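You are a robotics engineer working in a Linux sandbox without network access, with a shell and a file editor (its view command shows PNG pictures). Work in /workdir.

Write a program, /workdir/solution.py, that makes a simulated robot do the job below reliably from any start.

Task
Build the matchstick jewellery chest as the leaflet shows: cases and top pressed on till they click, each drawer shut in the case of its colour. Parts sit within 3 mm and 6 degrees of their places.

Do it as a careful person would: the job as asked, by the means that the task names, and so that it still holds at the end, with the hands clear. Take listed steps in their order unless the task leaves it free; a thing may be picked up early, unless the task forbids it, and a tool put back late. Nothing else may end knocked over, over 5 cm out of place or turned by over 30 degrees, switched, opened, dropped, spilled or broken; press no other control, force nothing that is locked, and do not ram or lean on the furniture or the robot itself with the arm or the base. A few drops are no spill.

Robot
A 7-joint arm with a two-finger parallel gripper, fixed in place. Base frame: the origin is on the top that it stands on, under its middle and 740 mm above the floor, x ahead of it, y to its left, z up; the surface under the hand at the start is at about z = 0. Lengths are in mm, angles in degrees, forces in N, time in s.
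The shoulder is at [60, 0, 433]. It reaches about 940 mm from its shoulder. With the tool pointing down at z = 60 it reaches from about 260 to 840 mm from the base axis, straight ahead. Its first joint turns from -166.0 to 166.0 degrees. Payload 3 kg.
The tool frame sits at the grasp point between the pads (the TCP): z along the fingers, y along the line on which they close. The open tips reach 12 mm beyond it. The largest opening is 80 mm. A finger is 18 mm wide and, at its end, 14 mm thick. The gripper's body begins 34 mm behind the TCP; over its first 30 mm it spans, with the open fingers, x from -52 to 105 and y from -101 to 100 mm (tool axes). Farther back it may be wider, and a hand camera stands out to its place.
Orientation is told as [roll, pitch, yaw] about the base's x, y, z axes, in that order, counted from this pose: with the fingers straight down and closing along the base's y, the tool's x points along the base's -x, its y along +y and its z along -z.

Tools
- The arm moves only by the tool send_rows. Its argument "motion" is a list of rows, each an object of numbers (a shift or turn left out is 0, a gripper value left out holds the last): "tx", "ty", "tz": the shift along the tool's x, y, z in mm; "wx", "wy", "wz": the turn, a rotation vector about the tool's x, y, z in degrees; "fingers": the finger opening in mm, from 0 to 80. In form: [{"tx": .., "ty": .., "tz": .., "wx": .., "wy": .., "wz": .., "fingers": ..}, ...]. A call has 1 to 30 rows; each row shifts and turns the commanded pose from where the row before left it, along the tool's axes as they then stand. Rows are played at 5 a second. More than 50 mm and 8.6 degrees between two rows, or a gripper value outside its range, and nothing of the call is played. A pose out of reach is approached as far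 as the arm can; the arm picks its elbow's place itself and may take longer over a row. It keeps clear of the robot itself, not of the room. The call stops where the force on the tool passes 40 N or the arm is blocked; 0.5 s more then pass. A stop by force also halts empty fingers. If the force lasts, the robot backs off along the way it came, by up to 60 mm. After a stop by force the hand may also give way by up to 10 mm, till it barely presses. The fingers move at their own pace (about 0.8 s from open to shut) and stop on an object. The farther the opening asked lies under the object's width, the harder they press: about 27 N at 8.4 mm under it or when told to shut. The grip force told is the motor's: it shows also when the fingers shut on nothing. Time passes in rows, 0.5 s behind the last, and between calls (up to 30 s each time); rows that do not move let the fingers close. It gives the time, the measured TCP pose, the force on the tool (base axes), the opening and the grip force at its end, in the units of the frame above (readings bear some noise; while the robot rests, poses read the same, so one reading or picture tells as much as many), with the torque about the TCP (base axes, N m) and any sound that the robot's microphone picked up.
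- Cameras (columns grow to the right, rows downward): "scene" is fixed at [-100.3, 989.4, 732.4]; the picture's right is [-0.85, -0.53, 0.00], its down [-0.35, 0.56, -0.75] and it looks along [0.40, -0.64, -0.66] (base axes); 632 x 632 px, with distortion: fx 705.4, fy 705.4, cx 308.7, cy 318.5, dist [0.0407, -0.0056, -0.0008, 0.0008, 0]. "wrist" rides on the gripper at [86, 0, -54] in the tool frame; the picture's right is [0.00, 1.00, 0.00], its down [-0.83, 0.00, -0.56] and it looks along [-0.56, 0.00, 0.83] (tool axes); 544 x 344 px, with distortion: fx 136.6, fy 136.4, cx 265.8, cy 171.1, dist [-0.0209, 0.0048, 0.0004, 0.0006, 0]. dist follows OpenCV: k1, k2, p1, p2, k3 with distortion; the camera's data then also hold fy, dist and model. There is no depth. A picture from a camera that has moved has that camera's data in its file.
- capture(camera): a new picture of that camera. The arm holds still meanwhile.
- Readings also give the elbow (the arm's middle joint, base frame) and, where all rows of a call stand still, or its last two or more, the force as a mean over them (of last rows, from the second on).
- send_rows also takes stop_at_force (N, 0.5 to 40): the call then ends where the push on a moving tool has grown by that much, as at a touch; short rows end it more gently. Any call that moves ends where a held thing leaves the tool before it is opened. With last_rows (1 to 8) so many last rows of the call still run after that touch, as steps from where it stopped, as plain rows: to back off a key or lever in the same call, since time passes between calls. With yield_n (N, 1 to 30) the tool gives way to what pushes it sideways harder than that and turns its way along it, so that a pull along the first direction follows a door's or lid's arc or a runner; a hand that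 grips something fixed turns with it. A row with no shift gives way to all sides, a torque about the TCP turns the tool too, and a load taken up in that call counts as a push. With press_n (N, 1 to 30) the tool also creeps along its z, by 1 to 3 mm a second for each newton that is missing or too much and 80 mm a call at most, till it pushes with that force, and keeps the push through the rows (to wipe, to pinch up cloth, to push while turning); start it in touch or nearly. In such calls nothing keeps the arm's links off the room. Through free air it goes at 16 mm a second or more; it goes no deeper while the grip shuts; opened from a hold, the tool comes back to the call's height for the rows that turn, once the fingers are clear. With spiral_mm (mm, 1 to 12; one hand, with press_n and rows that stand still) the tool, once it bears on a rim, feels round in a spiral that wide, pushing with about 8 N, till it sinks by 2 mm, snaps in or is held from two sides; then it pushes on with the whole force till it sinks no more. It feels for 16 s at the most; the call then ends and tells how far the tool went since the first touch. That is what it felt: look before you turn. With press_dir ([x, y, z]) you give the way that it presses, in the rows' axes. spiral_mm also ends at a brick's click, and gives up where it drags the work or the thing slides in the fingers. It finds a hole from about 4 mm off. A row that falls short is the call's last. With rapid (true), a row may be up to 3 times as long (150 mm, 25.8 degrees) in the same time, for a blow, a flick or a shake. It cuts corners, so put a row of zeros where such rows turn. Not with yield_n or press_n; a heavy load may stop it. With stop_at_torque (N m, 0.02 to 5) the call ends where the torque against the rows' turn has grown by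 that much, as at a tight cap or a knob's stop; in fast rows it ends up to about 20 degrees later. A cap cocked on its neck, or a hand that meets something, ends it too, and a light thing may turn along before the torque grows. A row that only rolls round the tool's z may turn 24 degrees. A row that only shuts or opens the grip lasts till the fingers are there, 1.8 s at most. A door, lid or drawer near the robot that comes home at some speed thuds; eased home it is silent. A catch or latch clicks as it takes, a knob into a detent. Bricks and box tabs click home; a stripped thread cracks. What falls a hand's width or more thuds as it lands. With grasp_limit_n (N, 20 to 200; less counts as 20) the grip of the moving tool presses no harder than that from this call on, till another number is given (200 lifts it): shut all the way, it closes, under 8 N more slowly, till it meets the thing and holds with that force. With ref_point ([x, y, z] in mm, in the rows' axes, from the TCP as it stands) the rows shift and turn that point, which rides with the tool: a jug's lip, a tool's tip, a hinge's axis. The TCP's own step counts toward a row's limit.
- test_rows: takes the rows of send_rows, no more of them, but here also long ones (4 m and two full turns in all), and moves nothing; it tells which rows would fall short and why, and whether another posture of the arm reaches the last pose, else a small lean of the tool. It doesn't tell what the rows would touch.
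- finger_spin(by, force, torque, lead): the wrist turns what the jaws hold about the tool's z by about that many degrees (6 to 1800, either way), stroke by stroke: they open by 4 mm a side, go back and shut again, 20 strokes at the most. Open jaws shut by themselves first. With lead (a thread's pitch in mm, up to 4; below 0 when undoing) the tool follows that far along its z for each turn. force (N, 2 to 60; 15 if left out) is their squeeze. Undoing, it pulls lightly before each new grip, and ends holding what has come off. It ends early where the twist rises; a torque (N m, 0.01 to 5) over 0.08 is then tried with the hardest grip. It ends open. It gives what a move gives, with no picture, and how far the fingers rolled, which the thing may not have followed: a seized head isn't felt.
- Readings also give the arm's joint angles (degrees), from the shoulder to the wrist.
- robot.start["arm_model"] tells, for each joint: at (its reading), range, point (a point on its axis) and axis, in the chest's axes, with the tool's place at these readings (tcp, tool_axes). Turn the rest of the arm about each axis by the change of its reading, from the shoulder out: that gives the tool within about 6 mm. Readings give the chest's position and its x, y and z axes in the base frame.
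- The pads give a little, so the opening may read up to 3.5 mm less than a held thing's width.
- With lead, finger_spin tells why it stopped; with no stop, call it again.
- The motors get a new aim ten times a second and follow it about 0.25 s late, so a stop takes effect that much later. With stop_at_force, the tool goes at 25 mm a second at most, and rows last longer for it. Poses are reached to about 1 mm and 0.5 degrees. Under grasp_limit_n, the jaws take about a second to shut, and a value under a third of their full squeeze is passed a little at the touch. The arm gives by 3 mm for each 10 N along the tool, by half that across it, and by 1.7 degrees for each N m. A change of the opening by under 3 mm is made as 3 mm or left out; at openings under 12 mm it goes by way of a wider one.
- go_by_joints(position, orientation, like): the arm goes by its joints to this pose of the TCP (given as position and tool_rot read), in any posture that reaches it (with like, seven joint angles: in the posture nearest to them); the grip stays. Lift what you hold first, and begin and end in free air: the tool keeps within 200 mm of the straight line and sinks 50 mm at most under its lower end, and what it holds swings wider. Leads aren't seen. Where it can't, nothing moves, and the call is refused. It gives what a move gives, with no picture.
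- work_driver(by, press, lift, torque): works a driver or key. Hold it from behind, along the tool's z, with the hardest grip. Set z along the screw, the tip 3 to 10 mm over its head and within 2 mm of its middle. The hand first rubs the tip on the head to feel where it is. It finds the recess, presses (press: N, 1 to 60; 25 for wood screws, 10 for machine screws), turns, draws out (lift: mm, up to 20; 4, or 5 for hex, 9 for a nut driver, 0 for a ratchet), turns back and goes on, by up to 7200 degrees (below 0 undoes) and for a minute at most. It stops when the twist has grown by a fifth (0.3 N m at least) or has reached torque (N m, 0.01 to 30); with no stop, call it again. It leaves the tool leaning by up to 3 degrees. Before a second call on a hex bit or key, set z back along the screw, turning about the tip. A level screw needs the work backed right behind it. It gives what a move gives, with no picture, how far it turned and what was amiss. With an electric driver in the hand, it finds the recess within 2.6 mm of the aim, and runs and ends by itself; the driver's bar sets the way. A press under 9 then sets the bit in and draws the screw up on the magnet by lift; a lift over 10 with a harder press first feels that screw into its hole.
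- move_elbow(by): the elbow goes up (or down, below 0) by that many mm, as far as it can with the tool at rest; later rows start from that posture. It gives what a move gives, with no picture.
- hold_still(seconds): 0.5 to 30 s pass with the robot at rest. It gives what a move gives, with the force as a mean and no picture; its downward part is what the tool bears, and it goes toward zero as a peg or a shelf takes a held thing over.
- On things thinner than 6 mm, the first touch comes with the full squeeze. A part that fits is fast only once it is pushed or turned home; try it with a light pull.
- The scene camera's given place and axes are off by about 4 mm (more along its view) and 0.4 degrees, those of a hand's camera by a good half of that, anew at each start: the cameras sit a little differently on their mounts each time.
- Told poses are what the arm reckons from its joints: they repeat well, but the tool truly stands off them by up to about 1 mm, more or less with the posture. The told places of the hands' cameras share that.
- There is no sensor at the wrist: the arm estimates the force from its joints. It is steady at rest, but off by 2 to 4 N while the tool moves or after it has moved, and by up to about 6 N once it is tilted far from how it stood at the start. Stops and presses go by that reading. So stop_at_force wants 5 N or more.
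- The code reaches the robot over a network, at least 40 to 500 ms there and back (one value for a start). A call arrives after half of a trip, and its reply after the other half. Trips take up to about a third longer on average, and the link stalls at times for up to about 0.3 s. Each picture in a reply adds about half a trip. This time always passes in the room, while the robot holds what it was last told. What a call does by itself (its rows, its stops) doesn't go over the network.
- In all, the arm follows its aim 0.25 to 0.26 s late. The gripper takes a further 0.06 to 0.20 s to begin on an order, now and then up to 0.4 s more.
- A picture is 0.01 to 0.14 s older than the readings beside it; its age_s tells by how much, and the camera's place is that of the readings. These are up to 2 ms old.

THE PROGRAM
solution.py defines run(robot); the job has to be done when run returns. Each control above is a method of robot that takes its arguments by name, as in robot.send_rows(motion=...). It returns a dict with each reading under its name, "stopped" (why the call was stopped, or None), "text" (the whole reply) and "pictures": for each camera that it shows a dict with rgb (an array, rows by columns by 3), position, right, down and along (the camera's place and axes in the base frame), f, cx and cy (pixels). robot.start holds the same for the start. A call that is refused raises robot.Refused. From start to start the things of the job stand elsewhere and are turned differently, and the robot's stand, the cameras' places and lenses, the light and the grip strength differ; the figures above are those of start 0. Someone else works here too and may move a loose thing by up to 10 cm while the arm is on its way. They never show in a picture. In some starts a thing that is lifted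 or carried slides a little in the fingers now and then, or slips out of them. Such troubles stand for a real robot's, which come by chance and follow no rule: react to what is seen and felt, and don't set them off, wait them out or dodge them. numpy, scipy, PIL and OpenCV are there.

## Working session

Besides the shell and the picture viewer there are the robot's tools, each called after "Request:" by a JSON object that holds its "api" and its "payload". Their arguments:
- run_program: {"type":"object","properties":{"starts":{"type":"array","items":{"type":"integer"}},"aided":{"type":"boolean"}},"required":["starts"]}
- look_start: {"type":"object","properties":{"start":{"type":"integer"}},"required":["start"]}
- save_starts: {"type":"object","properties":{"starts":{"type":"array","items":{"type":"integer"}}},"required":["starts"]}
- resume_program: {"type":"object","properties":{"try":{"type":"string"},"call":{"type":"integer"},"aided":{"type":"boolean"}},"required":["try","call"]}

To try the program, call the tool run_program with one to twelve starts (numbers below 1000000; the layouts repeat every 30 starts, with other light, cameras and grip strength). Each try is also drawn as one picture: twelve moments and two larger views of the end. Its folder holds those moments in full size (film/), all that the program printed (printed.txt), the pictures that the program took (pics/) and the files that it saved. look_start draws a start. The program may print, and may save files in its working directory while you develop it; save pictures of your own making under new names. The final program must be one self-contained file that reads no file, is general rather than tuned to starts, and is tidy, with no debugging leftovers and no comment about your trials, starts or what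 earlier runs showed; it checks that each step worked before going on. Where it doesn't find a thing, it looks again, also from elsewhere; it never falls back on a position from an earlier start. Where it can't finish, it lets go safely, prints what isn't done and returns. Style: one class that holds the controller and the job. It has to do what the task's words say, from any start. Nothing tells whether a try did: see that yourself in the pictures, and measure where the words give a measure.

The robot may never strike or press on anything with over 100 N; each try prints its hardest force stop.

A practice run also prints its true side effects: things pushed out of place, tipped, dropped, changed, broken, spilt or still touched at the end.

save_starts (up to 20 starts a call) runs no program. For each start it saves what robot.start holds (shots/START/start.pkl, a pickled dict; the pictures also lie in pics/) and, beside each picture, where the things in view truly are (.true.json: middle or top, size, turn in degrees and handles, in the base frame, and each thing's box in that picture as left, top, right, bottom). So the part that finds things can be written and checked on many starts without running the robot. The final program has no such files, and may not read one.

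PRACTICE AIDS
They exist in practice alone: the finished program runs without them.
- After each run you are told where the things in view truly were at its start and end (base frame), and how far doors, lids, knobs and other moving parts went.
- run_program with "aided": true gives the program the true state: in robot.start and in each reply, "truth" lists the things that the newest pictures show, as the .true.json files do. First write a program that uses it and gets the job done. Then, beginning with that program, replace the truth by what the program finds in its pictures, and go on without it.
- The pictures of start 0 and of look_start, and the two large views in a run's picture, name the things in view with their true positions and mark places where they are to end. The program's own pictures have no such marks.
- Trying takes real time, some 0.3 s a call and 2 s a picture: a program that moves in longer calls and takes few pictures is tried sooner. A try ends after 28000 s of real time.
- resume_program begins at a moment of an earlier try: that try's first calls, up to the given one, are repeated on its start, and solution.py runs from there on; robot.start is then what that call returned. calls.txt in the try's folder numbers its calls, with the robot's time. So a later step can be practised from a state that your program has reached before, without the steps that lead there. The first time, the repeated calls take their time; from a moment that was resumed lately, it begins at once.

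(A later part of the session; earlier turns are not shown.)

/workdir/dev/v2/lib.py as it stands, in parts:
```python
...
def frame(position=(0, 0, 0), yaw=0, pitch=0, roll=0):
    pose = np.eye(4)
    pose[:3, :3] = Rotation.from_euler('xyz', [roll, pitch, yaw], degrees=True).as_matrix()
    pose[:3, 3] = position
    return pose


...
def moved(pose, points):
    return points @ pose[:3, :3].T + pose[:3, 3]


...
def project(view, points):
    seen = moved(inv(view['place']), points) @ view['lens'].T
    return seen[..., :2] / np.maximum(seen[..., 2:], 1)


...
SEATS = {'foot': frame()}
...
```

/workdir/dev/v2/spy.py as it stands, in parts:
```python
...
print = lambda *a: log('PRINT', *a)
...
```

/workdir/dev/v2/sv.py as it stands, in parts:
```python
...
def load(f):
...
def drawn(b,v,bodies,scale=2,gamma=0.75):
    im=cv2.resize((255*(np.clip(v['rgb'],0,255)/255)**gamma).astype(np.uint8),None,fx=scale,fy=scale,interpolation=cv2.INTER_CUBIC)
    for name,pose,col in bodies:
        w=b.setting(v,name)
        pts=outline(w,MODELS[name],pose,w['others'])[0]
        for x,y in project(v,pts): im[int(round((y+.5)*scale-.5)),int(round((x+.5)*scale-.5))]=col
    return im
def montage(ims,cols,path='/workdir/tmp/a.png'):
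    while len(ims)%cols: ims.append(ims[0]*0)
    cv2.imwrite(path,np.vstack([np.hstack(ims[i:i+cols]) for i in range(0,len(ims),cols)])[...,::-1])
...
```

```bash
cd /workdir/dev/v2; sed -n 800,1160p job.py
```

```text
        pose = self.loose.get(name)
        if pose is None or apart(pose, expected) > 12 or self.fits_at(name, pose, grip) <= 0:
            return False
        grasp = pose @ grip
        hover = self.hover(name, pose, grasp)
        self.failed_grips.append(grasp)
        self.move(hover)
        self.lost[name] = self.loose.pop(name)
        self.move(shifted(grasp, (0, 0, 3)), 5, stop_at_force=9)
        self.settle(grasp, 0.6)
        self.fingers(0)
        if abs(self.opening - width(name, grip)) > 3.5:
            self.fingers(span(name, grip))
            self.move(hover, 5)
            return False
        self.failed_grips.pop()
        del self.lost[name]
        self.held, self.in_hand = name, shifted(inv(grip), (inv(self.pose) @ grasp)[:3, 3] * (1, 0, 1))
        self.clicked, self.as_taken, self.taken_from = False, self.in_hand, pose
        if self.model(name, pose) is MODELS['stand']:
            self.holder, self.holder_emptied = pose, True
        self.first_look = self.picture() if name == 'mirror' else None
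        self.move(hover, 5)
        return True

    def holding_at(self, place):
        return place @ inv(self.in_hand)

    def let_go(self):
        name, self.held = self.held, None
        self.fingers(span(name, inv(self.in_hand)))

    def free_places(self, name):
        """Lists of poses on the board in which to put the part down, those that help most toward its seat first."""
        final = DRAWER_GRIP if kind(name) == 'drawer' else min(self.grips(name, HERE), key=lambda option: option[0])[2]
        spots = [self.board @ frame((u, v, 0)) for u in (-66, 0, 70) for v in (150, 190, 230, 270, -150, -210, -270)]
        room = [room_for(name, spot, self.obstacles(name)[2:]) for spot in spots]
        upright = [spot for spot, gap in zip(spots, room) if gap > 15 and self.fits_at(name, spot, final) > 0.7]
        roomy = [spot for spot, gap in zip(spots, room) if gap > 40]
        any_way = [spot @ frame(yaw=yaw) for spot in roomy[:2] + roomy[4::3]
                   for yaw in self.random.permutation(range(0, 360, 90))]
        on_end = [spot @ resting(name, *tilts) for spot in any_way for tilts in STEADY_ENDS[kind(name)]]
        if name != 'mirror':
            yield from (upright, any_way)
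        if kind(name) in ('mirror', 'cone'):
            yield [place for place in on_end if self.final_grip(name, place)]
        yield from (on_end, upright)

    def free_place(self, name):
        grip = inv(self.in_hand)
        places = (place for places in self.free_places(name) for place in places if self.fits_at(name, place, grip) > 0.5)
        return next(places, self.taken_from)

    def set_on(self, place):
        """Lowers the held part to a place and lets go, unless it meets something well above. Tells whether it let go."""
        name, goal, start = self.held, self.holding_at(place), self.aim
        try:
            self.move(shifted(goal, (0, 0, 2)), 5, stop_at_force=9)
            self.move(shifted(goal, (0, 0, -0.5)), 2)
            self.loose[name] = place
        except RuntimeError:
            if self.pose[2, 3] > goal[2, 3] + 12 or self.slipped():
                self.unreached.append(start)
                self.move(start)
                return False
            self.lost[name] = place
        self.let_go()
        self.move(self.hover(name, place, self.pose))
        return True

    def put_down(self):
        """Puts the held part on a free place, or else back where it was, to be taken otherwise."""
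        name = self.held
        for attempt in range(8):
            place = self.free_place(name) if attempt < 6 else self.taken_from
            back = place is self.taken_from
            if back:
                self.failed_grips.append(self.holding_at(place))
            if self.travel(self.hover(name, place, self.holding_at(place))):
                view = self.picture()
                self.see_held(view)
                self.survey(view)
                self.find([view], self.lost)
                free = room_for(name, place, self.boxes()) > (-5 if back else 10)
                if free and (back or self.fits_at(name, place, inv(self.in_hand)) > 0) and self.set_on(place):
                    return
        raise RuntimeError(f'no room to put the {name} down')

    def pushes(self, name):
        """Ways to push a loose part over the board, as (merit, where the shut fingers start, how they shift)."""
        pose, things = self.loose[name], self.things(name)
        middle, points = moved(pose, MODELS[name]['middle']), corners(name, pose)
        floor, room = points[:, 2].min(), room_for(name, pose, things)
        low = floor + max(1.5, 0.8 * (middle[2] - floor) - 7)
        stances = list(itertools.product(range(0, 360, 45), (0, 20, -20, 40, 58), (low, low + 10), (0, 9, -9)))
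        for bearing, length in itertools.product(range(0, 360, 15), (35, 80, 140)):
            way, across = frame(yaw=heading(self.board) + bearing)[:3, :2].T
            rooms = [room_for(name, shifted(pose, share * length * way), things) for share in (0.1, 0.3, 0.5, 0.75, 1)]
            u, v, _ = moved(inv(self.board), middle + length * way)
            if min(rooms) < min(room, 3) - 1.5 or floor > BOARD_TOP - 5 and not (-95 < u < 160 and abs(v) < 315):
                continue
            behind = middle + (((points - middle) @ way).min() - 24) * way
            for yaw, pitch, level, side in stances:
                start = tool(behind + side * across, heading(self.board) + yaw, pitch)
                start[2, 3] += level - fingertips(start, 0)
                path = [shifted(start, by) for by in ((0, 0, 0), (length + 10) * way / 2, (length + 10) * way, (0, 0, 50))]
                landing = self.clearance(np.array([start, path[-1]]), [box(*BOUNDS[kind(name)], pose)], 0).min()
                if level < points[:, 2].max() - 3 and landing > 1.5 and (comfort := self.comfort(path, 0, name)) > 0:
                    merit = min(rooms[-1], 50) + 20 * comfort - abs(pitch) / 10 - abs(side) - level + low
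                    yield merit, start, (length + 10) * way

    def push_clear(self, name):
        """Pushes a part that the fingers cannot get round to where there is more room."""
        pushes = sorted(self.pushes(name), key=lambda push: self.random.uniform(0, 8) - push[0])
        self.fingers(0)
        for _, start, shift in pushes[:8]:
            if self.travel(shifted(start, (0, 0, 50))):
                self.lost[name] = self.loose.pop(name)
                self.move(start, 5, stop_at_force=9)
                self.move(shifted(start, shift), 5, stop_at_force=9)
                self.move(shifted(start, 0.9 * shift + (0, 0, 3)), 5)
                self.move(shifted(self.aim, (0, 0, 50)))
                return
        self.lost[name] = self.loose.pop(name)
        raise RuntimeError(f'no way to get at the {name}')

    def fetch(self, name):
        """Gets the part into the hand, held as its seat needs it."""
        for _ in range(8):
            missed = name in self.lost
            if missed:
                self.track_down(name)
            final = self.final_grip(name, self.loose[name])
            choice = final or self.interim_grip(name)
            if not choice:
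                self.push_clear(name)
            elif self.take(name, *choice, missed):
                if final:
                    return
                self.put_down()
        raise RuntimeError(f'no way to take the {name}')

    # ---- the job

    def line_up(self, name, offset):
        """Brings the held part to an offset from its seat, till a new look agrees."""
        out = -self.foot[:3, 0] if kind(name) == 'drawer' else self.foot[:3, 2]
        for _ in range(5):
            if self.fits_seat(name, inv(self.in_hand)) <= 0:
                break
            target = self.foot @ SEATS[name] @ frame(offset)
            if apart(self.holding_at(target), self.aim) > 7:
                short = 15 - (self.pose @ self.in_hand - target)[:3, 3] @ out
                if short > 1:
                    self.move(shifted(self.aim, short * out), 8)
                self.move(shifted(self.holding_at(target), 15 * out), 8)
            self.settle(self.holding_at(target))
            if self.clicked or self.see_both():
                return
        raise RuntimeError(f'the {name} cannot be lined up with its seat')

    def bring(self, name, offset):
        if not self.travel(self.holding_at(self.foot @ SEATS[name] @ frame(offset))):
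            raise RuntimeError(f'no way to the seat of the {name}')
        if not self.see_both():
            self.see_both()

    def push_down(self, force, free):
        """Lowers the tool till something clicks or it bears force more than free."""
        for _ in range(24):
            if self.clicked or self.force[2] - free > force:
                break
            self.nudge((0, 0, -1.5))

    def seems_seated(self, name):
        self.see_held(self.picture())
        x, y, z = (inv(self.foot @ SEATS[name]) @ self.pose @ self.in_hand)[:3, 3]
        return np.hypot(x, y) < 5 and z < 0.6 * DEPTHS[kind(name)] + 1

    def lower_in(self, name):
        """Feels the held part into its seat, and presses a case or the top home."""
        depth = DEPTHS[kind(name)]
        self.bring(name, (0, 0, STAND_OFFS[kind(name)]))
        step = 0.8 if name == 'mirror' else 1.4
        for x, y in ((0, 0), (0, 0), (1, 0), (-1, 0), (0, 1), (0, -1), (2, 0), (-2, 0), (1, 1), (-1, -1), (1, -1), (-1, 1)):
            self.line_up(name, (0, 0, depth + 4))
            goal = self.holding_at(self.foot @ SEATS[name] @ frame((step * x, step * y, 0)))
            if not self.clicked:
                self.settle(shifted(goal, (0, 0, depth + 1.5)))
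            free = self.force[2]
            self.push_down(7, free)
            if self.clicked or self.pose[2, 3] - goal[2, 3] < 0.6 * depth:
                self.push_down(21 if kind(name) in CLICKING else 0, free)
                self.nudge((0, 0, self.pose[2, 3] - self.aim[2, 3]))
                if self.clicked or not self.has_slid() or self.seems_seated(name):
                    return
            self.move(shifted(self.pose, (0, 0, 4)), 4)
        raise RuntimeError(f'the {name} does not find its seat')

    def press_home(self, name):
        """Presses on the middle of a part with shut fingers."""
        over = self.foot @ SEATS[name] @ tool((0, 0, 54), heading(self.pose) - heading(self.foot))
        if not self.travel(over):
            return
        self.fingers(0)
        self.move(shifted(over, (0, 0, -3 if kind(name) == 'case' else -22)), 6)
        self.push_down(32, self.force[2])
        self.move(over, 6)
        self.fingers(66)

    def leave_on_seat(self, name):
        self.let_go()
        self.built.append(name)
        self.move(self.hover(name, self.foot @ SEATS[name], self.pose), 8)

    def check_upright(self):
        """A mirror that leans counts as loose, to be set in again."""
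        for view in self.look_down_on((self.foot @ SEATS['mirror'])[:3, 3], (320, 360)):
            pose = self.see_lean(view)
            if pose is not None:
                self.built.remove('mirror')
                self.loose['mirror'] = pose
                raise RuntimeError('the mirror leans in its slot')

    def put_on(self, name):
        if name not in self.built:
            self.fetch(name)
            self.lower_in(name)
            self.leave_on_seat(name)
        views = itertools.chain([self.picture()], self.look_round(name, self.foot @ SEATS[name]))
        if name == 'mirror':
            self.check_upright()
        offsets = (self.see_placed(name, view) for view in views)
        if not any(self.clicked or offset is not None and norm(offset[:3, 3]) < 3 for offset in offsets):
            self.built.remove(name)
            self.lost[name] = self.foot @ SEATS[name]
            raise RuntimeError(f'the {name} is not on its seat')
        if not self.clicked and kind(name) in CLICKING:
            self.press_home(name)
            if not self.clicked:
                raise RuntimeError(f'the {name} does not click')

    def at_knob(self, name, x, z=9.5):
        return self.foot @ SEATS[name] @ tool((x, 0, z), 180, 60)

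    def shut(self, name):
        """Pushes a drawer by its knob till it is seen shut."""
        self.fingers(0)
        for stop in (-53.5, -52.5, -51.5):
            self.move(self.at_knob(name, -78), 10)
            self.move(self.at_knob(name, stop - 4), 3)
            self.settle(self.at_knob(name, stop))
            self.move(self.at_knob(name, -78, 15), 10)
            offset = self.see_placed(name, self.picture())
            if offset is not None and offset[0, 3] > -1.3:
                return
        raise RuntimeError(f'the {name} does not shut')

    def feed(self, name, offset):
        """Moves the held drawer on to an offset from its seat, and tells whether it got there or pushed the chest."""
        self.move(self.holding_at(self.foot @ SEATS[name] @ frame(offset)), 2)
        view = self.picture()
        steady = self.see_held(view)
        reached = inv(self.see_chest(view) @ SEATS[name]) @ self.pose @ self.in_hand
        return steady and reached[0, 3] > offset[0] - 2.3

    def slide_in(self, name):
        self.fetch(name)
        self.bring(name, (-74, 0, 14))
        for y, z in ((0, 1.3), (0, 1.3), (0, 0.7), (0, 1.9), (0.8, 1.3), (-0.8, 1.3), (0, 2.5)):
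            self.line_up(name, (-56.5, y, z))
            self.settle(self.holding_at(self.foot @ SEATS[name] @ frame((-55, y, z))), 0.35)
            if self.feed(name, (-46.5, y, z)) and self.feed(name, (-40, y, z)):
                break
            self.draw_out(name)
            self.see_both()
        else:
            raise RuntimeError(f'the {name} does not go into its case')
        self.move(self.holding_at(self.foot @ SEATS[name] @ frame((-20, 0, 1))), 3)
        self.let_go()
        self.built.append(name)
        self.move(self.at_knob(name, -78, 12), 10)

    def put_in(self, name):
        if name not in self.built:
            self.slide_in(name)
        self.shut(name)

    def draw_out(self, name):
        depth = (inv(self.foot @ SEATS[name]) @ self.pose @ self.in_hand)[0, 3]
        self.move(shifted(self.pose, self.foot[:3, 0] * (-62 - depth)), 3)

    def recover(self, name):
        """Gets the hand free after something went wrong."""
        self.note(self.robot.hold_still(seconds=1))
        self.aim = self.pose
        at_case = self.held and kind(name) == 'drawer' and apart(self.holding_at(self.foot @ SEATS[name]), self.pose) < 60
        if self.slipped():
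            self.lost[name], self.held = self.pose @ self.in_hand, None
        if self.held and self.clicked:
            self.leave_on_seat(name)
        elif self.held:
            if at_case:
                self.draw_out(name)
            else:
                self.move(shifted(self.pose, (0, 0, 20)), 5)
            self.put_down()
            if name in self.loose:
                self.lost[name] = self.loose.pop(name)
        elif at_case:
            self.fingers(54)
            self.move(self.at_knob(name, -78, 15), 10)
            if self.see_placed(name, self.picture()) is not None:
                del self.lost[name]
                self.built.append(name)
        else:
            self.fingers(min(80, self.opening + 13))
            self.move(shifted(self.pose, (0, 0, 35)), 8)

    def fit_part(self, name):
        self.failed_grips, self.unreached, self.begun = [], [], self.time
        for attempt in range(6):
            try:
                if attempt:
                    self.recover(name)
                return self.put_in(name) if kind(name) == 'drawer' else self.put_on(name)
            except (RuntimeError, self.robot.Refused) as trouble:
                print(f'Trouble: {trouble}.')
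        raise RuntimeError(f'the {name} could not be fitted')

    def withdraw(self):
        """Sets down what is still held on whatever lies under it, and lifts the hand clear."""
        with contextlib.suppress(RuntimeError, self.robot.Refused):
            if self.held:
                self.move(shifted(self.pose, (0, 0, -self.pose[2, 3])), 5, stop_at_force=7)
        with contextlib.suppress(RuntimeError, self.robot.Refused):
            if self.held:
                self.let_go()
            self.move(shifted(self.pose, (0, 0, 60)))

    def build(self):
        to_do = list(SEATS)[1:]
        try:
            self.find_board()
            self.lost = dict.fromkeys(to_do, self.board)
            self.take_stock(self.calibrate())
            while to_do:
                self.fit_part(to_do[0])
                del to_do[0]
            print('The chest is built.')
        except (RuntimeError, TimeoutError, self.robot.Refused) as trouble:
            print(f'Stopped, as {trouble}. Not done: {", ".join(to_do)}.')
        finally:
            self.withdraw()


def run(robot):
    ChestBuilder(robot).build()
```

```bash
cd /workdir/dev/v2; cat vis.py
```

```text
from geo import *


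# ---- shapes made of convex solids, and how to find them in pictures

COLOURS = ('red', 'green', 'blue', 'yellow')
TINTS = {'room': (170, 170, 170), 'hand': (150, 150, 150), 'mat': (55, 58, 62), 'glass': (45, 47, 50),
         'wood': (179, 122, 66), 'sticks': (114, 80, 44), 'pale': (175, 132, 78), 'brown': (95, 55, 31), 'dark': (28, 19, 11),
         'felt': (60, 15, 12), 'red': (120, 25, 16), 'green': (30, 70, 24), 'blue': (24, 36, 95), 'yellow': (160, 122, 25)}
STUFF = {name: k for k, name in enumerate(TINTS)}
PAINT = np.array(list(TINTS.values()), float)
GLEAMING = np.array(list({**TINTS, 'glass': (220, 220, 220)}.values()), float)


def moved(pose, points):
    return points @ pose[:3, :3].T + pose[:3, 3]


def prism(stuff, bottom, top):
    after = np.roll(bottom, -1, 0)
    axis = np.cross(bottom[1] - bottom[0], bottom[2] - bottom[1])
    normals = np.r_[np.cross(after - bottom, top - bottom), [-axis, axis]]
    normals /= norm(normals, axis=1, keepdims=True)
    offsets = (normals * np.r_[bottom, bottom[:1], top[:1]]).sum(1)
    edges = np.stack([np.r_[bottom, top, bottom], np.r_[after, np.roll(top, -1, 0), top]], 1)
    return np.c_[normals, offsets], edges, STUFF[stuff]


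def block(stuff, x, y, z):
    (x0, x1), (y0, y1), z = (np.sort(s) if np.ndim(s) else (-s, s) for s in (x, y, z))
    return prism(stuff, *(np.array([(x0, y0, h), (x1, y0, h), (x1, y1, h), (x0, y1, h)], float) for h in z))


def turned(stuff, radii, z, pose=np.eye(4), sides=16):
    angles = np.arange(sides) * 2 * np.pi / sides
    return prism(stuff, *(moved(pose, np.c_[r * np.cos(angles), r * np.sin(angles), np.full(sides, h)])
                          for r, h in zip(radii, z)))


def shape(*solids):
    planes, edges, stuffs = zip(*solids)
    counts = [len(p) for p in planes]
    edges = np.concatenate(edges)
    middle = (edges.min((0, 1)) + edges.max((0, 1))) / 2
    return {'planes': np.concatenate(planes), 'firsts': np.cumsum([0] + counts[:-1]), 'edges': edges,
            'solid': np.repeat(np.arange(len(counts)), counts), 'stuff': np.array(stuffs),
            'solids': solids, 'middle': middle, 'radius': norm(edges - middle, axis=2).max()}


def cast(bodies, origin, rays):
    """Depth, stuff, normal and body that each unit ray meets first."""
    depth, normal = np.full(len(rays), np.inf), np.zeros((len(rays), 3))
    stuff, body = np.zeros(len(rays), int), np.full(len(rays), -1)
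    for k, (model, pose) in enumerate(bodies):
        middle = moved(pose, model['middle']) - origin
        near = np.flatnonzero(middle @ middle - np.maximum(rays @ middle, 0) ** 2 < model['radius'] ** 2)
        if not len(near):
            continue
        normals = model['planes'][:, :3] @ pose[:3, :3].T
        slope = rays[near] @ normals.T + 1e-12
        reach = (model['planes'][:, 3] - normals @ (origin - pose[:3, 3])) / slope
        entries = np.where(slope < 0, reach, -np.inf)
        enter = np.maximum.reduceat(entries, model['firsts'], 1)
        leave = np.minimum.reduceat(np.where(slope > 0, reach, np.inf), model['firsts'], 1)
        enter[(enter > leave) | (enter < 0)] = np.inf
        first = enter.min(1) < depth[near] - 1e-6
        near, solid = near[first], enter[first].argmin(1)
        face = np.where(model['solid'] == solid[:, None], entries[first], -np.inf).argmax(1)
        depth[near], normal[near], stuff[near], body[near] = enter[first].min(1), normals[face], model['stuff'][solid], k
    return depth, stuff, normal, body


def develop(shot):
    lens = np.array([[shot['f'], 0, shot['cx']], [0, shot['fy'], shot['cy']], [0, 0, 1]])
    maps = cv2.initUndistortRectifyMap(lens, np.array(shot['dist']), None, lens, shot['rgb'].shape[1::-1], cv2.CV_32FC1)
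    place = np.eye(4)
    place[:3, :3] = Rotation.from_matrix(np.array([shot['right'], shot['down'], shot['along']]).T).as_matrix()
    place[:3, 3] = shot['position']
    rgb = cv2.remap(shot['rgb'].astype(np.float32), *maps, cv2.INTER_CUBIC, borderMode=cv2.BORDER_REPLICATE)
    rgb = np.maximum(rgb, 0)
    return {'rgb': rgb, 'likeness': likeness(rgb), 'lens': lens, 'place': place, 'hand': place}


def project(view, points):
    seen = moved(inv(view['place']), points) @ view['lens'].T
    return seen[..., :2] / np.maximum(seen[..., 2:], 1)


def within(view, pixels, margin=0):
    return ((pixels >= margin) & (pixels <= np.array(view['rgb'].shape[1::-1]) - 1 - margin)).all(-1)


def outline(view, model, pose, others):
    """Points on the visible edges of a body, the directions across them, their runs and the stuffs on both sides."""
    ends, origin = moved(pose, model['edges']), view['place'][:3, 3]
    counts = np.clip(np.rint(norm(np.diff(project(view, ends), axis=1)[:, 0], axis=1) / 1.5), 1, 240).astype(int)
    edge = np.repeat(np.arange(len(ends)), counts)
    share = (np.arange(len(edge)) - (np.cumsum(counts) - counts)[edge] + 0.5) / counts[edge]
    tangents = (ends[:, 1] - ends[:, 0])[edge]
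    points = ends[edge, 0] + share[:, None] * tangents
    across, distance = unit(np.cross(tangents, points - origin)), norm(points - origin, axis=1)
    met = cast([(model, pose)] + others, origin, unit(np.r_[points - 0.04 * across, points + 0.04 * across] - origin))
    depth, stuff, normal, body = (a.reshape(2, len(edge), *a.shape[1:]) for a in met)
    keep = (((np.abs(depth - distance) < 0.6) & (body == 0)).any(0) & (depth > distance - 0.6).all(0)
            & ((stuff[0] != stuff[1]) | ((normal[0] * normal[1]).sum(1) < 0.7) | (depth.max(0) > distance + 6))
            & (stuff != STUFF['hand']).all(0) & within(view, project(view, points), 3))
    marks = np.c_[edge, (share * np.ceil(counts / 8)[edge]).astype(int), stuff.T][keep]
    marks, run = np.unique(marks, axis=0, return_inverse=True)
    return points[keep], across[keep], run.ravel(), marks[:, 2:]


def unit(vectors):
    return vectors / (norm(vectors, axis=-1, keepdims=True) + 1e-9)


def steps_seen(view, model, pose, others, reach):
    """For each run of edge points: the offsets (pixels) and strengths of the colour steps that the picture shows near it."""
    points, across, run, stuffs = outline(view, model, pose, others)
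    if not len(run):
        return None
    pixels = project(view, points)
    way = (project(view, points + 0.1 * across) - pixels) / 0.1
    offsets = np.arange(-reach - 1.25, reach + 1.3, 0.5)
    spots = (pixels[:, None] + offsets[:, None] * unit(way)[:, None]).astype(np.float32)
    counts = np.bincount(run)
    mean = csr_matrix((1 / counts[run], (run, np.arange(len(run)))))
    profile = (mean @ cv2.remap(view['rgb'], spots, None, cv2.INTER_CUBIC).reshape(len(run), -1)).reshape(len(counts), -1, 3)
    change = profile[:, 3:] - profile[:, :-3]
    level = norm(profile[:, 3:] + profile[:, :-3], axis=2) / 2
    expected = unit(np.array([paint[stuffs[:, 1]] * shade - paint[stuffs[:, 0]]
                              for paint in (PAINT, GLEAMING) for shade in (0.55, 1, 1.8)]))
    step = np.maximum(np.einsum('rkc,src->srk', change, expected).max(0), 1e-3)
    before, here, after = step[:, :-2], step[:, 1:-1], step[:, 2:]
    peak = (here > before) & (here >= after)
    offsets = offsets[2:-3] + 0.25 + 0.25 * (after - before) / np.maximum(2 * here - before - after, 1e-6) * peak
    noise = 8 + 0.15 * level[:, 1:-1] + 12 / np.sqrt(counts)[:, None]
    contrast = here * (here / (norm(change, axis=2)[:, 1:-1] + 1e-2)) / noise
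    return {'offsets': offsets, 'strengths': peak * contrast ** 2 / (1 + contrast ** 2), 'weights': np.minimum(counts / 8, 1),
            'rates': mean @ (np.c_[across, np.cross(points, across)] * norm(way, axis=1, keepdims=True))}


def levers(about):
    """The twist in the base frame that each shift (mm) and turn (degree) in the given frame makes."""
    turn = about[:3, :3] * np.radians(1)
    return np.block([[about[:3, :3], np.cross(about[:3, 3], turn.T).T], [np.zeros((3, 3)), turn]])


def twist(values):
    pose = frame(values[:3])
    pose[:3, :3] = Rotation.from_rotvec(values[3:], degrees=True).as_matrix()
    return pose


def pull(seen, expected, width):
    """Each run's likeliest offset near the expected one, and its weight."""
    likely = seen['strengths'] * np.exp(-0.5 * ((seen['offsets'] - expected[:, None]) / width) ** 2)
    best = likely.argmax(1)[:, None]
    return np.take_along_axis(seen['offsets'], best, 1)[:, 0], likely.max(1) * seen['weights']


def refine(views, model, pose, about, spread, prior, reaches=(3, 2), mount=(0,) * 6):
    """Fits pose to the pictures. It may shift and turn in the frame about by spread, counted from prior."""
    scales = np.r_[spread, mount]
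    start = inv(about) @ pose @ inv(prior) @ about
    state = np.r_[start[:3, 3], turn_between(np.eye(4), start), np.zeros(6)]
    for reach in reaches:
        here = about @ twist(state[:6])
        pose, found = here @ inv(about) @ prior, []
        for view in views:
            view = {**view, 'place': view['hand'] @ twist(state[6:]) @ inv(view['hand']) @ view['place']}
            seen = steps_seen(view, model, pose, view['others'], reach)
            if seen:
                seen['rates'] = seen['rates'] @ np.c_[levers(here), -levers(view['hand'])]
                found.append(seen)
        if not found:
            return {'pose': pose, 'score': 0, 'support': 0, 'mount': np.eye(4)}
        seen = {key: np.concatenate([s[key] for s in found]) for key in ('offsets', 'strengths', 'weights', 'rates')}
        rates, change = seen['rates'] * scales, np.zeros(12)
        for width in np.linspace(reach / 2, reach / 3, 5):
            offsets, weights = pull(seen, rates @ change, width)
            normal = 2 * rates.T @ (rates * weights[:, None]) + np.eye(12)
            drift = state / np.maximum(scales, 1e-3) * (scales > 0)
            change = np.linalg.solve(normal, 2 * rates.T @ (weights * offsets) - drift)
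        state = state + change * scales
    total = seen['weights'].sum()
    return {'pose': about @ twist(state[:6]) @ inv(about) @ prior, 'mount': twist(state[6:]),
            'score': weights.sum() - 0.15 * total, 'support': weights.sum() / total}


def search(view, model, pose, about, spread, reach, tries=6, draw=np.random.default_rng(0)):
    """The best fit among the likeliest poses within reach (pixels) of pose."""
    seeds = [pose]
    seen = steps_seen(view, model, pose, view['others'], reach)
    if seen:
        rates = seen['rates'] @ levers(about)
        changes = draw.uniform(-1, 1, (6000, 6)) * spread * draw.uniform(0.3, 2, (6000, 1))
        grid = np.arange(-reach - 3, reach + 3.1, 0.5)
        table = np.stack([pull(seen, np.full(len(rates), offset), 1.2)[1] for offset in grid], 1)
        offsets = changes @ rates.T
        scores = table[np.arange(len(rates)), np.clip(np.rint(2 * (offsets - grid[0])), 0, len(grid) - 1).astype(int)].sum(1)
        for _ in range(tries):
            best = scores.argmax()
            seeds.append(about @ twist(changes[best]) @ inv(about) @ pose)
            scores[np.sqrt(((offsets - offsets[best]) ** 2).mean(1)) < 1.8] = -1
    return max((refine([view], model, seed, about, spread, pose, (4, 3, 2)) for seed in seeds), key=score)


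def chroma(rgb):
    logs = np.log(rgb + 8)
    return logs[..., 0] - logs[..., 1] + 1j * (logs[..., 2] - logs[..., 1])


def likeness(rgb):
    """How much each pixel looks like each stuff, in per cent."""
    rgb = cv2.GaussianBlur(rgb, (0, 0), 0.6)
    red, green, blue = np.moveaxis(rgb, 2, 0)
    unclipped = green * np.minimum(1.25, (green / (blue + 1)) ** 0.7)
    rgb[..., 0] += np.clip((red - 225) / 20, 0, 1) * np.maximum(unclipped - red, 0)
    colour = chroma(rgb)
    plain = colour[np.abs(colour) < 0.25]
    colour = colour - np.median(plain.real) - 1j * np.median(plain.imag)
    grey = np.exp(-0.5 * (np.abs(colour) / 0.16) ** 2)
    maps = []
    for name, tint in zip(TINTS, chroma(PAINT)):
        width = {'green': 0.5, 'blue': 0.6, 'red': 0.33, 'felt': 0.4, 'yellow': 0.17}.get(name, 0.24)
        hue = np.exp(-0.5 * (np.angle(colour * np.conj(tint)) / width) ** 2)
        maps.append(grey if abs(tint) < 0.2 else hue * (1 - grey))
    bright = np.log(rgb.mean(2) + 8)
    dark = np.clip(0.1 + np.percentile(bright, 15) - bright, 0, 0.7) / 0.7
    maps[STUFF['dark']] = np.maximum(dark, 0.15 * (1 - grey))
    maps[STUFF['sticks']] *= 1 - 0.6 * dark
    return np.rint(100 * np.array(maps)).astype(np.uint8)


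def sprite(model, way):
    """Points on and around a body as seen from a direction, with their stuffs and weights."""
    if way not in model.setdefault('sprites', {}):
        toward = unit(np.array(way, float))
        side = unit(np.cross(toward, (0.01, 0.02, 1)))
        axes = np.array([side, np.cross(toward, side)])
        flat = (model['edges'][:, 0] - model['middle']) @ axes.T
        grid = np.mgrid[-1:1:60j, -1:1:60j].reshape(2, -1).T * (np.abs(flat).max(0) * 1.25 + 5)
        origin = model['middle'] + 8 * model['radius'] * toward
        rays = unit(model['middle'] + grid @ axes - origin)
        depth, stuff, _, body = cast([(model, np.eye(4))], origin, rays)
        points = origin + rays * np.where(body < 0, 8 * model['radius'], depth)[:, None]
        gap = cKDTree(grid[body == 0]).query(grid)[0]
        stuff[(body < 0) & ((gap < 2) | (gap > 7))] = -1
        kinds, counts = np.unique(stuff[stuff >= 0], return_counts=True)
        counts = (1.6 * np.sqrt(counts)).astype(int)
        shuffled = np.random.default_rng(0).permutation(len(stuff))
        chosen = np.concatenate([shuffled[stuff[shuffled] == kind][:count] for kind, count in zip(kinds, counts)])
        weights = counts * np.where(kinds >= STUFF['red'], 2.5 if way[2] > -2 else 0.5, 1)
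        model['sprites'][way] = points[chosen], stuff[chosen], counts, weights / weights.sum()
    return model['sprites'][way]


def resemblance(view, model, poses):
    to_camera = view['place'][:3, 3] - poses[:, :3, 3] - poses[:, :3, :3] @ model['middle']
    ways = np.rint(4 * unit(np.einsum('ni,nij->nj', to_camera, poses[:, :3, :3]))).astype(int)
    codes = ways @ (100, 10, 1)
    camera = view['lens'] @ inv(view['place'])[:3]
    scores = np.zeros(len(poses))
    height, width = view['rgb'].shape[:2]
    for code in np.unique(codes):
        group = np.flatnonzero(codes == code)
        points, stuff, counts, weights = sprite(model, tuple(ways[group[0]]))
        x, y, z = np.moveaxis(np.float32(camera @ poses[group]) @ np.float32(np.c_[points, np.ones(len(points))].T), 1, 0)
        z = np.maximum(z, 1)
        x, y = np.clip(x / z + 0.5, 0, width - 1).astype(int), np.clip(y / z + 0.5, 0, height - 1).astype(int)
        means = np.add.reduceat(view['likeness'][stuff, y, x], np.cumsum(counts) - counts, 1, int) / (100 * counts)
        scores[group] = np.exp(np.log(0.1 + 0.9 * means) @ weights)
    return scores


def colours_at(view, points):
    return cv2.remap(view['rgb'], project(view, points)[None].astype(np.float32), None, cv2.INTER_LINEAR)[0]


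def vividness(view, model, pose):
    """How strongly the picture shows the colour of a small, plain body where it would lie."""
    points = moved(pose, model['middle'] + 0.7 * (model['edges'][:, 0] - model['middle']))
    return (chroma(colours_at(view, points)) * np.conj(chroma(PAINT[model['stuff'][0]]))).real.mean()


def hunt(view, model, seeds, jitter, count, sway=0, settle=np.asarray, draw=np.random.default_rng(0)):
    """The poses, slid, turned and swayed a little from the seeds, at which the picture looks most like the body."""
    if not len(seeds):
        return []
    scores = resemblance(view, model, seeds)
    best = []
    while len(best) < 3 * count and scores.max() > 0:
        best.append(seeds[scores.argmax()])
        scores[(norm(seeds[:, :3, 3] - best[-1][:3, 3], axis=1) < 4 * jitter)
               & ((seeds[:, :3, :3] * best[-1][:3, :3]).sum((1, 2)) > 2.6)] = 0
    best = np.array(best)
    for share in np.repeat((1, 0.6, 0.3), 3 if sway else 1):
        changes = draw.normal(0, share, (60, 5)) * (jitter, jitter, sway, sway, 6)
        changes[0] = 0
        trials = np.repeat(best[:, None], 60, 1)
        trials[..., :3, :3] = Rotation.from_rotvec(changes[:, 2:], degrees=True).as_matrix() @ trials[..., :3, :3]
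        trials[..., :2, 3] += changes[:, :2]
        trials = settle(trials.reshape(-1, 4, 4))
        scores = resemblance(view, model, trials).reshape(len(best), 60)
        best = trials.reshape(-1, 60, 4, 4)[np.arange(len(best)), scores.argmax(1)]
    scores = scores.max(1)
    return [best[k] for k in np.argsort(-scores)[:count] if scores[k] > 0.45]


def score(fit):
    return fit['score']


def spread_over(places, rests, turn):
    """Every resting pose at every place and every heading."""
    turned_rests = np.array([frame(yaw=yaw) @ rest for rest in rests for yaw in range(0, 360, turn)])
    poses = np.repeat(turned_rests[None], len(places), 0)
    poses[..., :3, 3] += places[:, None]
    return poses.reshape(-1, 4, 4)


def joined(*bodies):
    solids = []
    for model, pose in bodies:
        for planes, edges, stuff in model['solids']:
            normals = planes[:, :3] @ pose[:3, :3].T
            solids.append((np.c_[normals, planes[:, 3] + normals @ pose[:3, 3]], moved(pose, edges), stuff))
    return shape(*solids)


def silhouette(view, bodies):
    mask = np.zeros(view['rgb'].shape[:2], np.uint8)
    for model, pose in bodies:
        for _, edges, _ in model['solids']:
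            corners = np.clip(project(view, moved(pose, edges[:, 0])), -5000, 5000)
            cv2.fillConvexPoly(mask, cv2.convexHull(np.rint(corners).astype(np.int32)), 1)
    return mask


def matt_face(view, model, pose):
    """The pixels that show a body in the fingers, without its glass."""
    mask = silhouette(view, [(model, pose)])
    rays = unit(np.c_[columns, rows, np.ones(len(rows))] @ (view['place'][:3, :3] @ inv(view['lens'])).T)
    _, stuff, _, body = cast([(model, pose), view['fingers']], view['place'][:3, 3], rays)
    mask[rows, columns] = (body == 0) & (stuff != STUFF['glass'])
    return cv2.erode(mask, np.ones((3, 3))) > 0


def pattern(view, mask):
    """The fine detail that the picture shows within a mask, as a unit vector."""
    weight, logs = mask[..., None].astype(np.float32).repeat(3, 2), np.log(view['rgb'] + 20)
    fine, coarse = (cv2.GaussianBlur(logs * weight, (0, 0), blur)[mask] / cv2.GaussianBlur(weight, (0, 0), blur)[mask]
                    for blur in (1, 2.5))
    return unit(np.tanh(8 * (fine - coarse)).ravel())


def among(view, others, hiding=()):
    """The view, with the pixels that the bodies in hiding account for made neutral."""
    mask = silhouette(view, hiding)
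    return {**view, 'others': others, 'mask': mask, 'unmasked': view['likeness'],
            'likeness': np.where(mask, np.uint8(30), view['likeness'])}


def overlapping(view):
    """The view for a body that may lie in front of the known ones."""
    surroundings = np.where(view['mask'], np.uint8(60), view['unmasked'][:1])
    return {**view, 'likeness': np.r_[surroundings, view['unmasked'][1:]]}


def dropper(bodies, model, middle):
    """A function that lowers poses of the model near middle till they touch the bodies or level 0."""
    cells = np.mgrid[-300:301:3, -300:301:3, 0:1].reshape(3, -1).T + np.r_[middle[:2], 0]
    origin = np.r_[middle[:2], 1e5]
    rays = unit(cells - origin)
    ground = np.maximum(origin[2] + cast(bodies, origin, rays)[0] * rays[:, 2], 0).reshape(201, 201)
    starts, ends = model['edges'][:, 0], model['edges'][:, 1]
    hull = np.concatenate([starts + share * (ends - starts) for share in (0, 0.25, 0.5, 0.75)])
    hull = hull[np.unique(np.rint((hull - model['middle']) / 9), axis=0, return_index=True)[1]]

    def drop(poses):
        for batch in np.array_split(poses, 1 + len(poses) // 5000):
            x, y, z = np.moveaxis(batch[:, :3] @ np.c_[hull, np.ones(len(hull))].T, 1, 0)
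            i, j = (np.clip((values - centre) / 3 + 100.5, 0, 200).astype(int) for values, centre in zip((x, y), middle))
            batch[:, 2, 3] += (ground[i, j] - z).max(1)
        return poses

    return drop


def colourful(view, places, size):
    """Those places at which the picture shows something with colour that is not accounted for."""
    pixels = project(view, places)
    inside = within(view, pixels, 4)
    x, y = pixels[inside].astype(int).T
    colour = np.where(view['mask'], 0, 1 - view['likeness'][STUFF['room']] / 100)
    return places[inside][cv2.blur(colour, (size, size))[y, x] > 0.2]
```

```bash
cd /workdir/dev/v2; cat models.py; cat sv.py; cat spy.py
```

```text
from vis import *
# ---- the things: x points to the back of the chest, z up from a part's underside

def case_shape(colour):
    return shape(block('sticks', 28.8, 29, (0, 26.7)), block('dark', (-28.82, -20), 23.7, (7.7, 26.7)),
                 block(colour, 28.8, 29, (26.7, 29.9)), block('wood', 23.5, 23.5, (29.9, 32.8)),
                 block('wood', 24.5, 24.5, (-0.02, 0)))


def drawer_shape(colour):
    return shape(block('pale', (-21.7, 23.6), 21.1, (0, 2)), block('felt', (-21.7, 23.6), 21.1, (2, 4)),
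                 *(block('pale', (-24, 26.8), (21.1 * side, 23.3 * side), (0, 18.7)) for side in (-1, 1)),
                 block('pale', (23.6, 26.8), 21.1, (0, 18.7)), block('pale', (-24, -21.7), 21.1, (0, 18.7)),
                 block('sticks', (-26.6, -24), 23.3, (0, 15.5)), block(colour, (-26.6, -24), 23.3, (15.5, 18.5)),
                 turned(colour, (5.7, 5.7), (31.1, 39.3), frame((0, 0, 9.9), pitch=-90), 12))


def hand_shape(opening):
    def section(side, inner, outer, z):
        low, high = sorted((side * (opening / 2 + inner), side * (opening / 2 + outer)))
        return np.array([(-9.5, low, z), (9.5, low, z), (9.5, high, z), (-9.5, high, z)], float)

    links = (((0, 15, -4), (0, 15, 12.5)), ((14, 27, -18), (6, 15, -4)), ((10, 27, -34), (10, 27, -18)))
    return shape(block('hand', (-60, 19), 104, (-100, -33)),
                 *(prism('hand', section(side, *near), section(side, *far)) for side in (-1, 1) for near, far in links))


MODELS = {
    'board': shape(block('mat', (-119.4, 179.1), 339.1, (-0.02, 0)), block('sticks', (-119.4, 179.1), 339.1, (-19, -0.02))),
    'cleats': shape(*(block('wood', (45.5 * side, 56.9 * side), 30.7, (0, 8.9)) for side in (-1, 1)),
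                    *(block('wood', 26.9, (52.2 * side, 64.1 * side), (0, 8.9)) for side in (-1, 1))),
    'holder': shape(block('wood', 9.5, 33.2, (0, 9))),
    'foot': shape(block('sticks', 44.8, 52.05, (0, 10)), block('red', 44.8, 52.05, (10, 13.4)),
                  block('brown', 42.3, 49.6, (10, 13.42)), block('wood', 23.6, 23.6, (10, 16.45))),
    'top': shape(block('sticks', 28.8, 41.9, (0, 10.1)), block('red', 28.8, 41.9, (10.1, 14.6)),
                 block('brown', 26.1, 39.4, (-0.04, 14.62)), block('dark', (16.6, 23), 28.6, (10, 14.64)),
                 block('pale', 28.78, 41.88, (-0.02, 0)),
                 *(turned('wood', (2.6, 2.6), (10, 24.3), frame((-11.15, y, 0)), 8) for y in (-27.1, 27.1))),
    'mirror': shape(block('wood', (0, 3), 27.8, (0, 61.3)), block('wood', (-3, 0), 27.8, (0, 62.2)),
                    block('red', (-3, -0.5), 27.8, (62.2, 65)), block('glass', (-3.02, 0), 21.85, (20.4, 51.9))),
    **{side + ' cone': shape(turned('wood', (8.7, 8.7), (0, 10.1)), turned('wood', (8.7, 2.5), (10.1, 33.6)))
       for side in ('left', 'right')},
    **{colour + ' case': case_shape(colour) for colour in COLOURS},
    **{colour + ' drawer': drawer_shape(colour) for colour in COLOURS}}
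MODELS['stand'] = shape(*MODELS['mirror']['solids'], *MODELS['holder']['solids'])
MODELS['nest'] = shape(*MODELS['cleats']['solids'], *MODELS['foot']['solids'])
MODELS['bench'] = shape(*MODELS['nest']['solids'], *MODELS['board']['solids'])

"""sv.py RUN START ks [cols scale overlay crop]: montage of snaps with the state's outlines"""
import sys,glob,pickle,cv2,numpy as np
from lib import *
def snapfiles(run,start): return sorted(glob.glob('/workdir/runs/%03d_start%s/snap_*.pkl'%(int(run),start)))
def load(f):
    s=pickle.load(open(f,'rb')); c=s['cam']; c['rgb']=cv2.imdecode(np.frombuffer(c['png'],np.uint8),1)
    b=ChestBuilder.__new__(ChestBuilder); b.__dict__.update({k:v for k,v in s.items() if k not in('cam','truth','tag','call')}); b.random=np.random.default_rng(0)
    class R:
        def capture(self,camera): return {'pictures':{'wrist':c}}
        def hold_still(self,seconds): return None
    if norm(b.mount[:3,3])<20:
        b.mount=b.mount@inv(b.pose)@develop(c)['place']
    b.note=lambda r: r; b.__dict__.setdefault('unreached',[]); b.first_look=None; b.__dict__.setdefault('holder_emptied','mirror' in b.built or b.held=='mirror' or len(b.built)==10 and 'mirror' in b.lost)
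    b.robot=R(); return b,b.picture(),s
def drawn(b,v,bodies,scale=2,gamma=0.75):
    im=cv2.resize((255*(np.clip(v['rgb'],0,255)/255)**gamma).astype(np.uint8),None,fx=scale,fy=scale,interpolation=cv2.INTER_CUBIC)
    for name,pose,col in bodies:
        w=b.setting(v,name)
        pts=outline(w,MODELS[name],pose,w['others'])[0]
        for x,y in project(v,pts): im[int(round((y+.5)*scale-.5)),int(round((x+.5)*scale-.5))]=col
    return im
def montage(ims,cols,path='/workdir/tmp/a.png'):
    while len(ims)%cols: ims.append(ims[0]*0)
    cv2.imwrite(path,np.vstack([np.hstack(ims[i:i+cols]) for i in range(0,len(ims),cols)])[...,::-1])
if __name__=='__main__':
    fs=snapfiles(*sys.argv[1:3]); a=sys.argv+[None]*5; ims=[]; sc=float(a[5] or 1)
    for k in eval(sys.argv[3]):
        b,v,s=load(fs[k]); bodies=[]
        if a[6]=='1':
            bodies=[(n,p,(0,255,255)) for n,p in b.places().items()]+([(b.held,b.pose@b.in_hand,(255,0,255))] if b.held else [])
        im=drawn(b,v,bodies,sc)
        if a[7]: x0,y0,x1,y1=(int(t*sc) for t in eval(a[7])); im=im[y0:y1,x0:x1].copy()
        cv2.putText(im,'%d %s'%(k,s['tag']),(4,14),0,.5,(255,255,0),1); ims.append(im)
    montage(ims,int(a[4] or 2))


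import pickle, traceback, time
LOG = open('log.txt', 'w')
np.set_printoptions(suppress=True, precision=1, linewidth=200)
def log(*a):
    LOG.write(' '.join(str(x) for x in a) + '\n'); LOG.flush()
print = lambda *a: log('PRINT', *a)
KNOWN = ('time_s','position','tool_rot','ft_force','torque','opening','gripper_force','joint angles','elbow','joints allow','chest','mean force')
def extra(r): return [l for l in r['text'].split('\n') if not l.startswith(KNOWN + ('stops so far',))]
TRUE = {'foot': 'chest foot', 'top': 'chest top', 'mirror': 'little mirror', 'left cone': 'ring cone', 'right cone': 'ring cone'}
for c in COLOURS:
    TRUE[c + ' case'] = c + ' drawer case'; TRUE[c + ' drawer'] = c + ' little drawer'
def vec(T): return np.r_[T[:3, 3], turn_between(np.eye(4), T)]
class Spy:
    Refused = property(lambda s: s.r.Refused)
    def __init__(s, robot): s.r = robot; s.start = robot.start; s.n = 0; s.truth = robot.start.get('truth', []); s.t = 0; s.shot = None
    def __getattr__(s, k):
        f = getattr(s.r, k)
        def g(**kw):
            r = f(**kw); s.n += 1; s.t = r.get('time_s', s.t)
            if r.get('truth') is not None: s.truth = r['truth']
            e = extra(r)
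            if k == 'capture': s.shot = r['pictures'][kw['camera']]
            elif k == 'test_rows':
                if 'fall short' in r['text']: log('  #%d test' % s.n, r['text'][:100].replace('\n', ' '))
            elif e and k != 'hold_still' and not (k == 'move_elbow' and 'out of reach' in e[0]) and e != ['heard: snap']: log('  #%d %.0fs' % (s.n, s.t), k, r['position'], r['ft_force'], r['opening'], e)
            return r
        return g
_search = search
FITS = []; DRIFT = []; RATED = []
def search(*a, **k):
    f = _search(*a, **k); FITS.append(f); return f
class Logged(ChestBuilder):
    nsnap = 0
    def state(self): return {k: (dict(v) if isinstance(v, dict) else list(v) if isinstance(v, list) else v) for k, v in self.__dict__.items() if k not in ('robot', 'random', 'first_look')}
    def picture(self):
        import inspect
        p0 = self.pose; v = super().picture(); DRIFT.append(norm((p0 - self.pose)[:3, 3])); st = [f.function for f in inspect.stack()[1:7]]
        tag = next((f for f in st if f in ('calibrate', 'seems_seated', 'look_down_on', 'take', 'put_down', 'put_on', 'shut', 'recover', 'line_up', 'bring', 'feed', 'slide_in')), st[0])
        c = dict(self.robot.shot); c['png'] = cv2.imencode('.png', c.pop('rgb'))[1].tobytes()
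        pickle.dump(dict(self.state(), cam=c, truth=self.robot.truth, tag=tag, call=self.robot.n), open('snap_%03d_wrist_%s.pkl' % (self.nsnap, tag), 'wb')); self.nsnap += 1
        return v
    def err(self, name, pose):
        ts = [t for t in self.robot.truth if t['name'] == TRUE[name]]
        if not ts: return ''
        c = moved(pose, np.array(BOUNDS[kind(name)]).mean(1)); t = min(ts, key=lambda t: norm(c - t['centre']))
        d = (c - t['centre']) @ self.board[:3, :3]; a = 0 if kind(name) == 'cone' else (heading(pose) - t['yaw'] - 90 + 180) % 360 - 180
        bad = norm(d) > 3.5 or (abs(a) > 3 and t['tilt'] < 45) or abs(tilt(pose) - t['tilt']) > 3
        return ('BAD' if bad else 'err') + ' %s a%.0f t%.0f/%d' % (d, a, tilt(pose), t['tilt'])
    def calibrate(self):
        r = super().calibrate(); log('mount', self.mount[:3, 3].round(2).tolist(), 'board', self.board[:3, 3], '%.2f' % heading(self.board), self.err('foot', self.foot)); return r
    def found(self, name, pose):
        e = self.err(name, pose); super().found(name, pose)
        if self.built[1:] or len(self.lost) < 2 or e.startswith('BAD'): log('  FOUND', self.nsnap - 1, name, vec(inv(self.board) @ pose)[:3], e, '%.2f' % next(r for r, p in RATED[::-1] if p is pose))
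    def take_stock(self, views):
        super().take_stock(views); log('take stock', self.nsnap, 'cpu %.0f' % time.process_time())
        if self.lost: log('  NOT IN STOCK', list(self.lost))
    def track_down(self, name):
        n = self.nsnap; t = time.process_time()
        try: super().track_down(name)
        finally:
            ts = [t for t in self.robot.truth if t['name'] == TRUE[name]]
            log('  looked', self.nsnap - n, '%.0fs' % (time.process_time() - t), name in self.loose, [(moved(inv(self.board), np.array(t['centre'])).round().tolist(), t['tilt']) for t in ts])
    def locate(self, views, name, pose):
        r = super().locate(views, name, pose); self.last_best = (r[0], FITS[-1]['support']); RATED.append(r); return r
    def survey(self, view, skip=None):
        import inspect
        before = set(self.loose); super().survey(view, skip); f = inspect.stack()[1]
        if f.function == 'take':
            n = f.frame.f_locals['name']; log(' hover', self.nsnap - 1, n, '%.2f/%.2f' % self.last_best, n in self.loose and self.err(n, self.loose[n]))
        for n in before - set(self.loose): log('  GONE', self.nsnap - 1, n, self.err(n, self.lost[n]))
    def see_held(self, view):
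        FITS.clear(); old = self.in_hand; r = super().see_held(view); about = frame(self.pose[:3, 3], heading(self.pose))
        d = vec(inv(about) @ self.pose @ self.in_hand @ inv(old) @ inv(self.pose) @ about)
        log('  held' if r else '  SLID', self.nsnap - 1, 'same' * int(self.looks_as_taken(view)), self.held, d[[0, 1, 2, 4]], ' '.join('%.1f/%.2f' % (f['score'], f['support']) for f in FITS), self.err(self.held, self.pose @ self.in_hand)); return r
    def see_chest(self, view):
        FITS.clear(); old = self.foot; r = super().see_chest(view)
        log('  LEANS %.1f' % tilt(r) if r is not self.foot else '  chest', self.nsnap - 1, vec(inv(self.board) @ r)[[0, 1, 2, 5]], ' '.join('%.1f/%.2f' % (f['score'], f['support']) for f in FITS), self.err('foot', r) if r is not self.foot else ''); return r
    def feed(self, name, offset):
        f0 = self.force; r = super().feed(name, offset); log('  fed' if r else '  JAM', offset, vec(inv(self.foot @ SEATS[name]) @ self.pose @ self.in_hand)[:3], (self.force - f0) @ self.foot[:3, :3]); return r
    def push_clear(self, name):
        log('PUSH', name, vec(inv(self.board) @ self.loose[name])[:3], '#%d' % self.robot.n); super().push_clear(name); log('  pushed to', vec(inv(self.board) @ self.pose)[:3], np.array(self.angles(self.pose)) - (heading(self.board), 0, 0, 0))
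    def see_placed(self, name, view):
        r = super().see_placed(name, view); log('PLACED', name, self.nsnap - 1, r is not None and vec(r), self.err(name, self.foot @ SEATS[name]), '#%d t%.0f' % (self.robot.n, self.robot.t)); return r
    def push_down(self, force, free):
        super().push_down(force, free); r = self.clicked
        if self.held: log('  pushed', r, vec(inv(self.foot @ SEATS[self.held]) @ self.pose @ self.in_hand)[:3], '%.0fN' % (self.force[2] - free))
        else: log('  PRESSED', r, '%.0fN' % (self.force[2] - free))
        return r
    def take(self, name, *choice):
        log('take', name, choice[1][:3, 3], np.array(self.angles(choice[0] @ choice[1])) - (heading(self.board), 0, 0, 0), '#%d t%.0f' % (self.robot.n, self.robot.t)); return super().take(name, *choice)
    def see_lean(self, view):
        r = super().see_lean(view); log('LEAN?', self.nsnap - 1, r is not None and self.err('mirror', r), ' '.join('%.1f/%.2f' % (f['score'], f['support']) for f in FITS[-3:]), self.err('mirror', self.foot @ SEATS['mirror'])); return r
    def unwind(self):
        j = self.joints; r = super().unwind()
        if r: log('UNWOUND', j.round(), self.joints.round(), '#%d' % self.robot.n)
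        return r
    def travel(self, goal):
        t = time.process_time(); r = super().travel(goal); t = time.process_time() - t
        if t > 4 or abs(self.joints[2]) > 40 or not r: log('  travel', r, '%.1fs' % t, vec(inv(self.board) @ goal)[:3], self.joints.round())
        return r
def run(robot):
    try: Logged(Spy(robot)).build(); log('END cpu %.0f drift %.2f %.2f' % (time.process_time(), np.median(DRIFT or [0]), max(DRIFT or [0])))
    except Exception: log(traceback.format_exc())
```

```bash
cd /workdir/dev/v2; export OMP_NUM_THREADS=1; cat > t55.py <<'E'
import lib,sys
from sv import *
ims=[]
for f in sys.argv[1:]:
    b,v,s=load(f); seat=b.foot@SEATS['mirror']; x,y=project(v,moved(seat,np.array([0,0,30.]))).astype(int)
    for ov in (0,1):
        im=drawn(b,v,[('mirror',seat@frame(pitch=l),c) for l,c in ((0,(0,255,255)),(7,(0,255,0)),(-7,(255,0,255)))]*ov,4)
        im=np.pad(im,((400,400),(400,400),(0,0)))
        ims.append(im[y*4+400-200:y*4+400+200,x*4+400-240:x*4+400+240].copy())
    print(moved(inv(seat),v['place'][:3,3]))
montage(ims,2)
E
python t55.py /workdir/runs/049_start1069/snap_119* /workdir/runs/049_start1069/snap_125*
```

```text
[3.30005161e-02 1.88269693e-01 1.81192141e+02]
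[1.08093490e+00 5.04594563e-02 1.81601715e+02]
```

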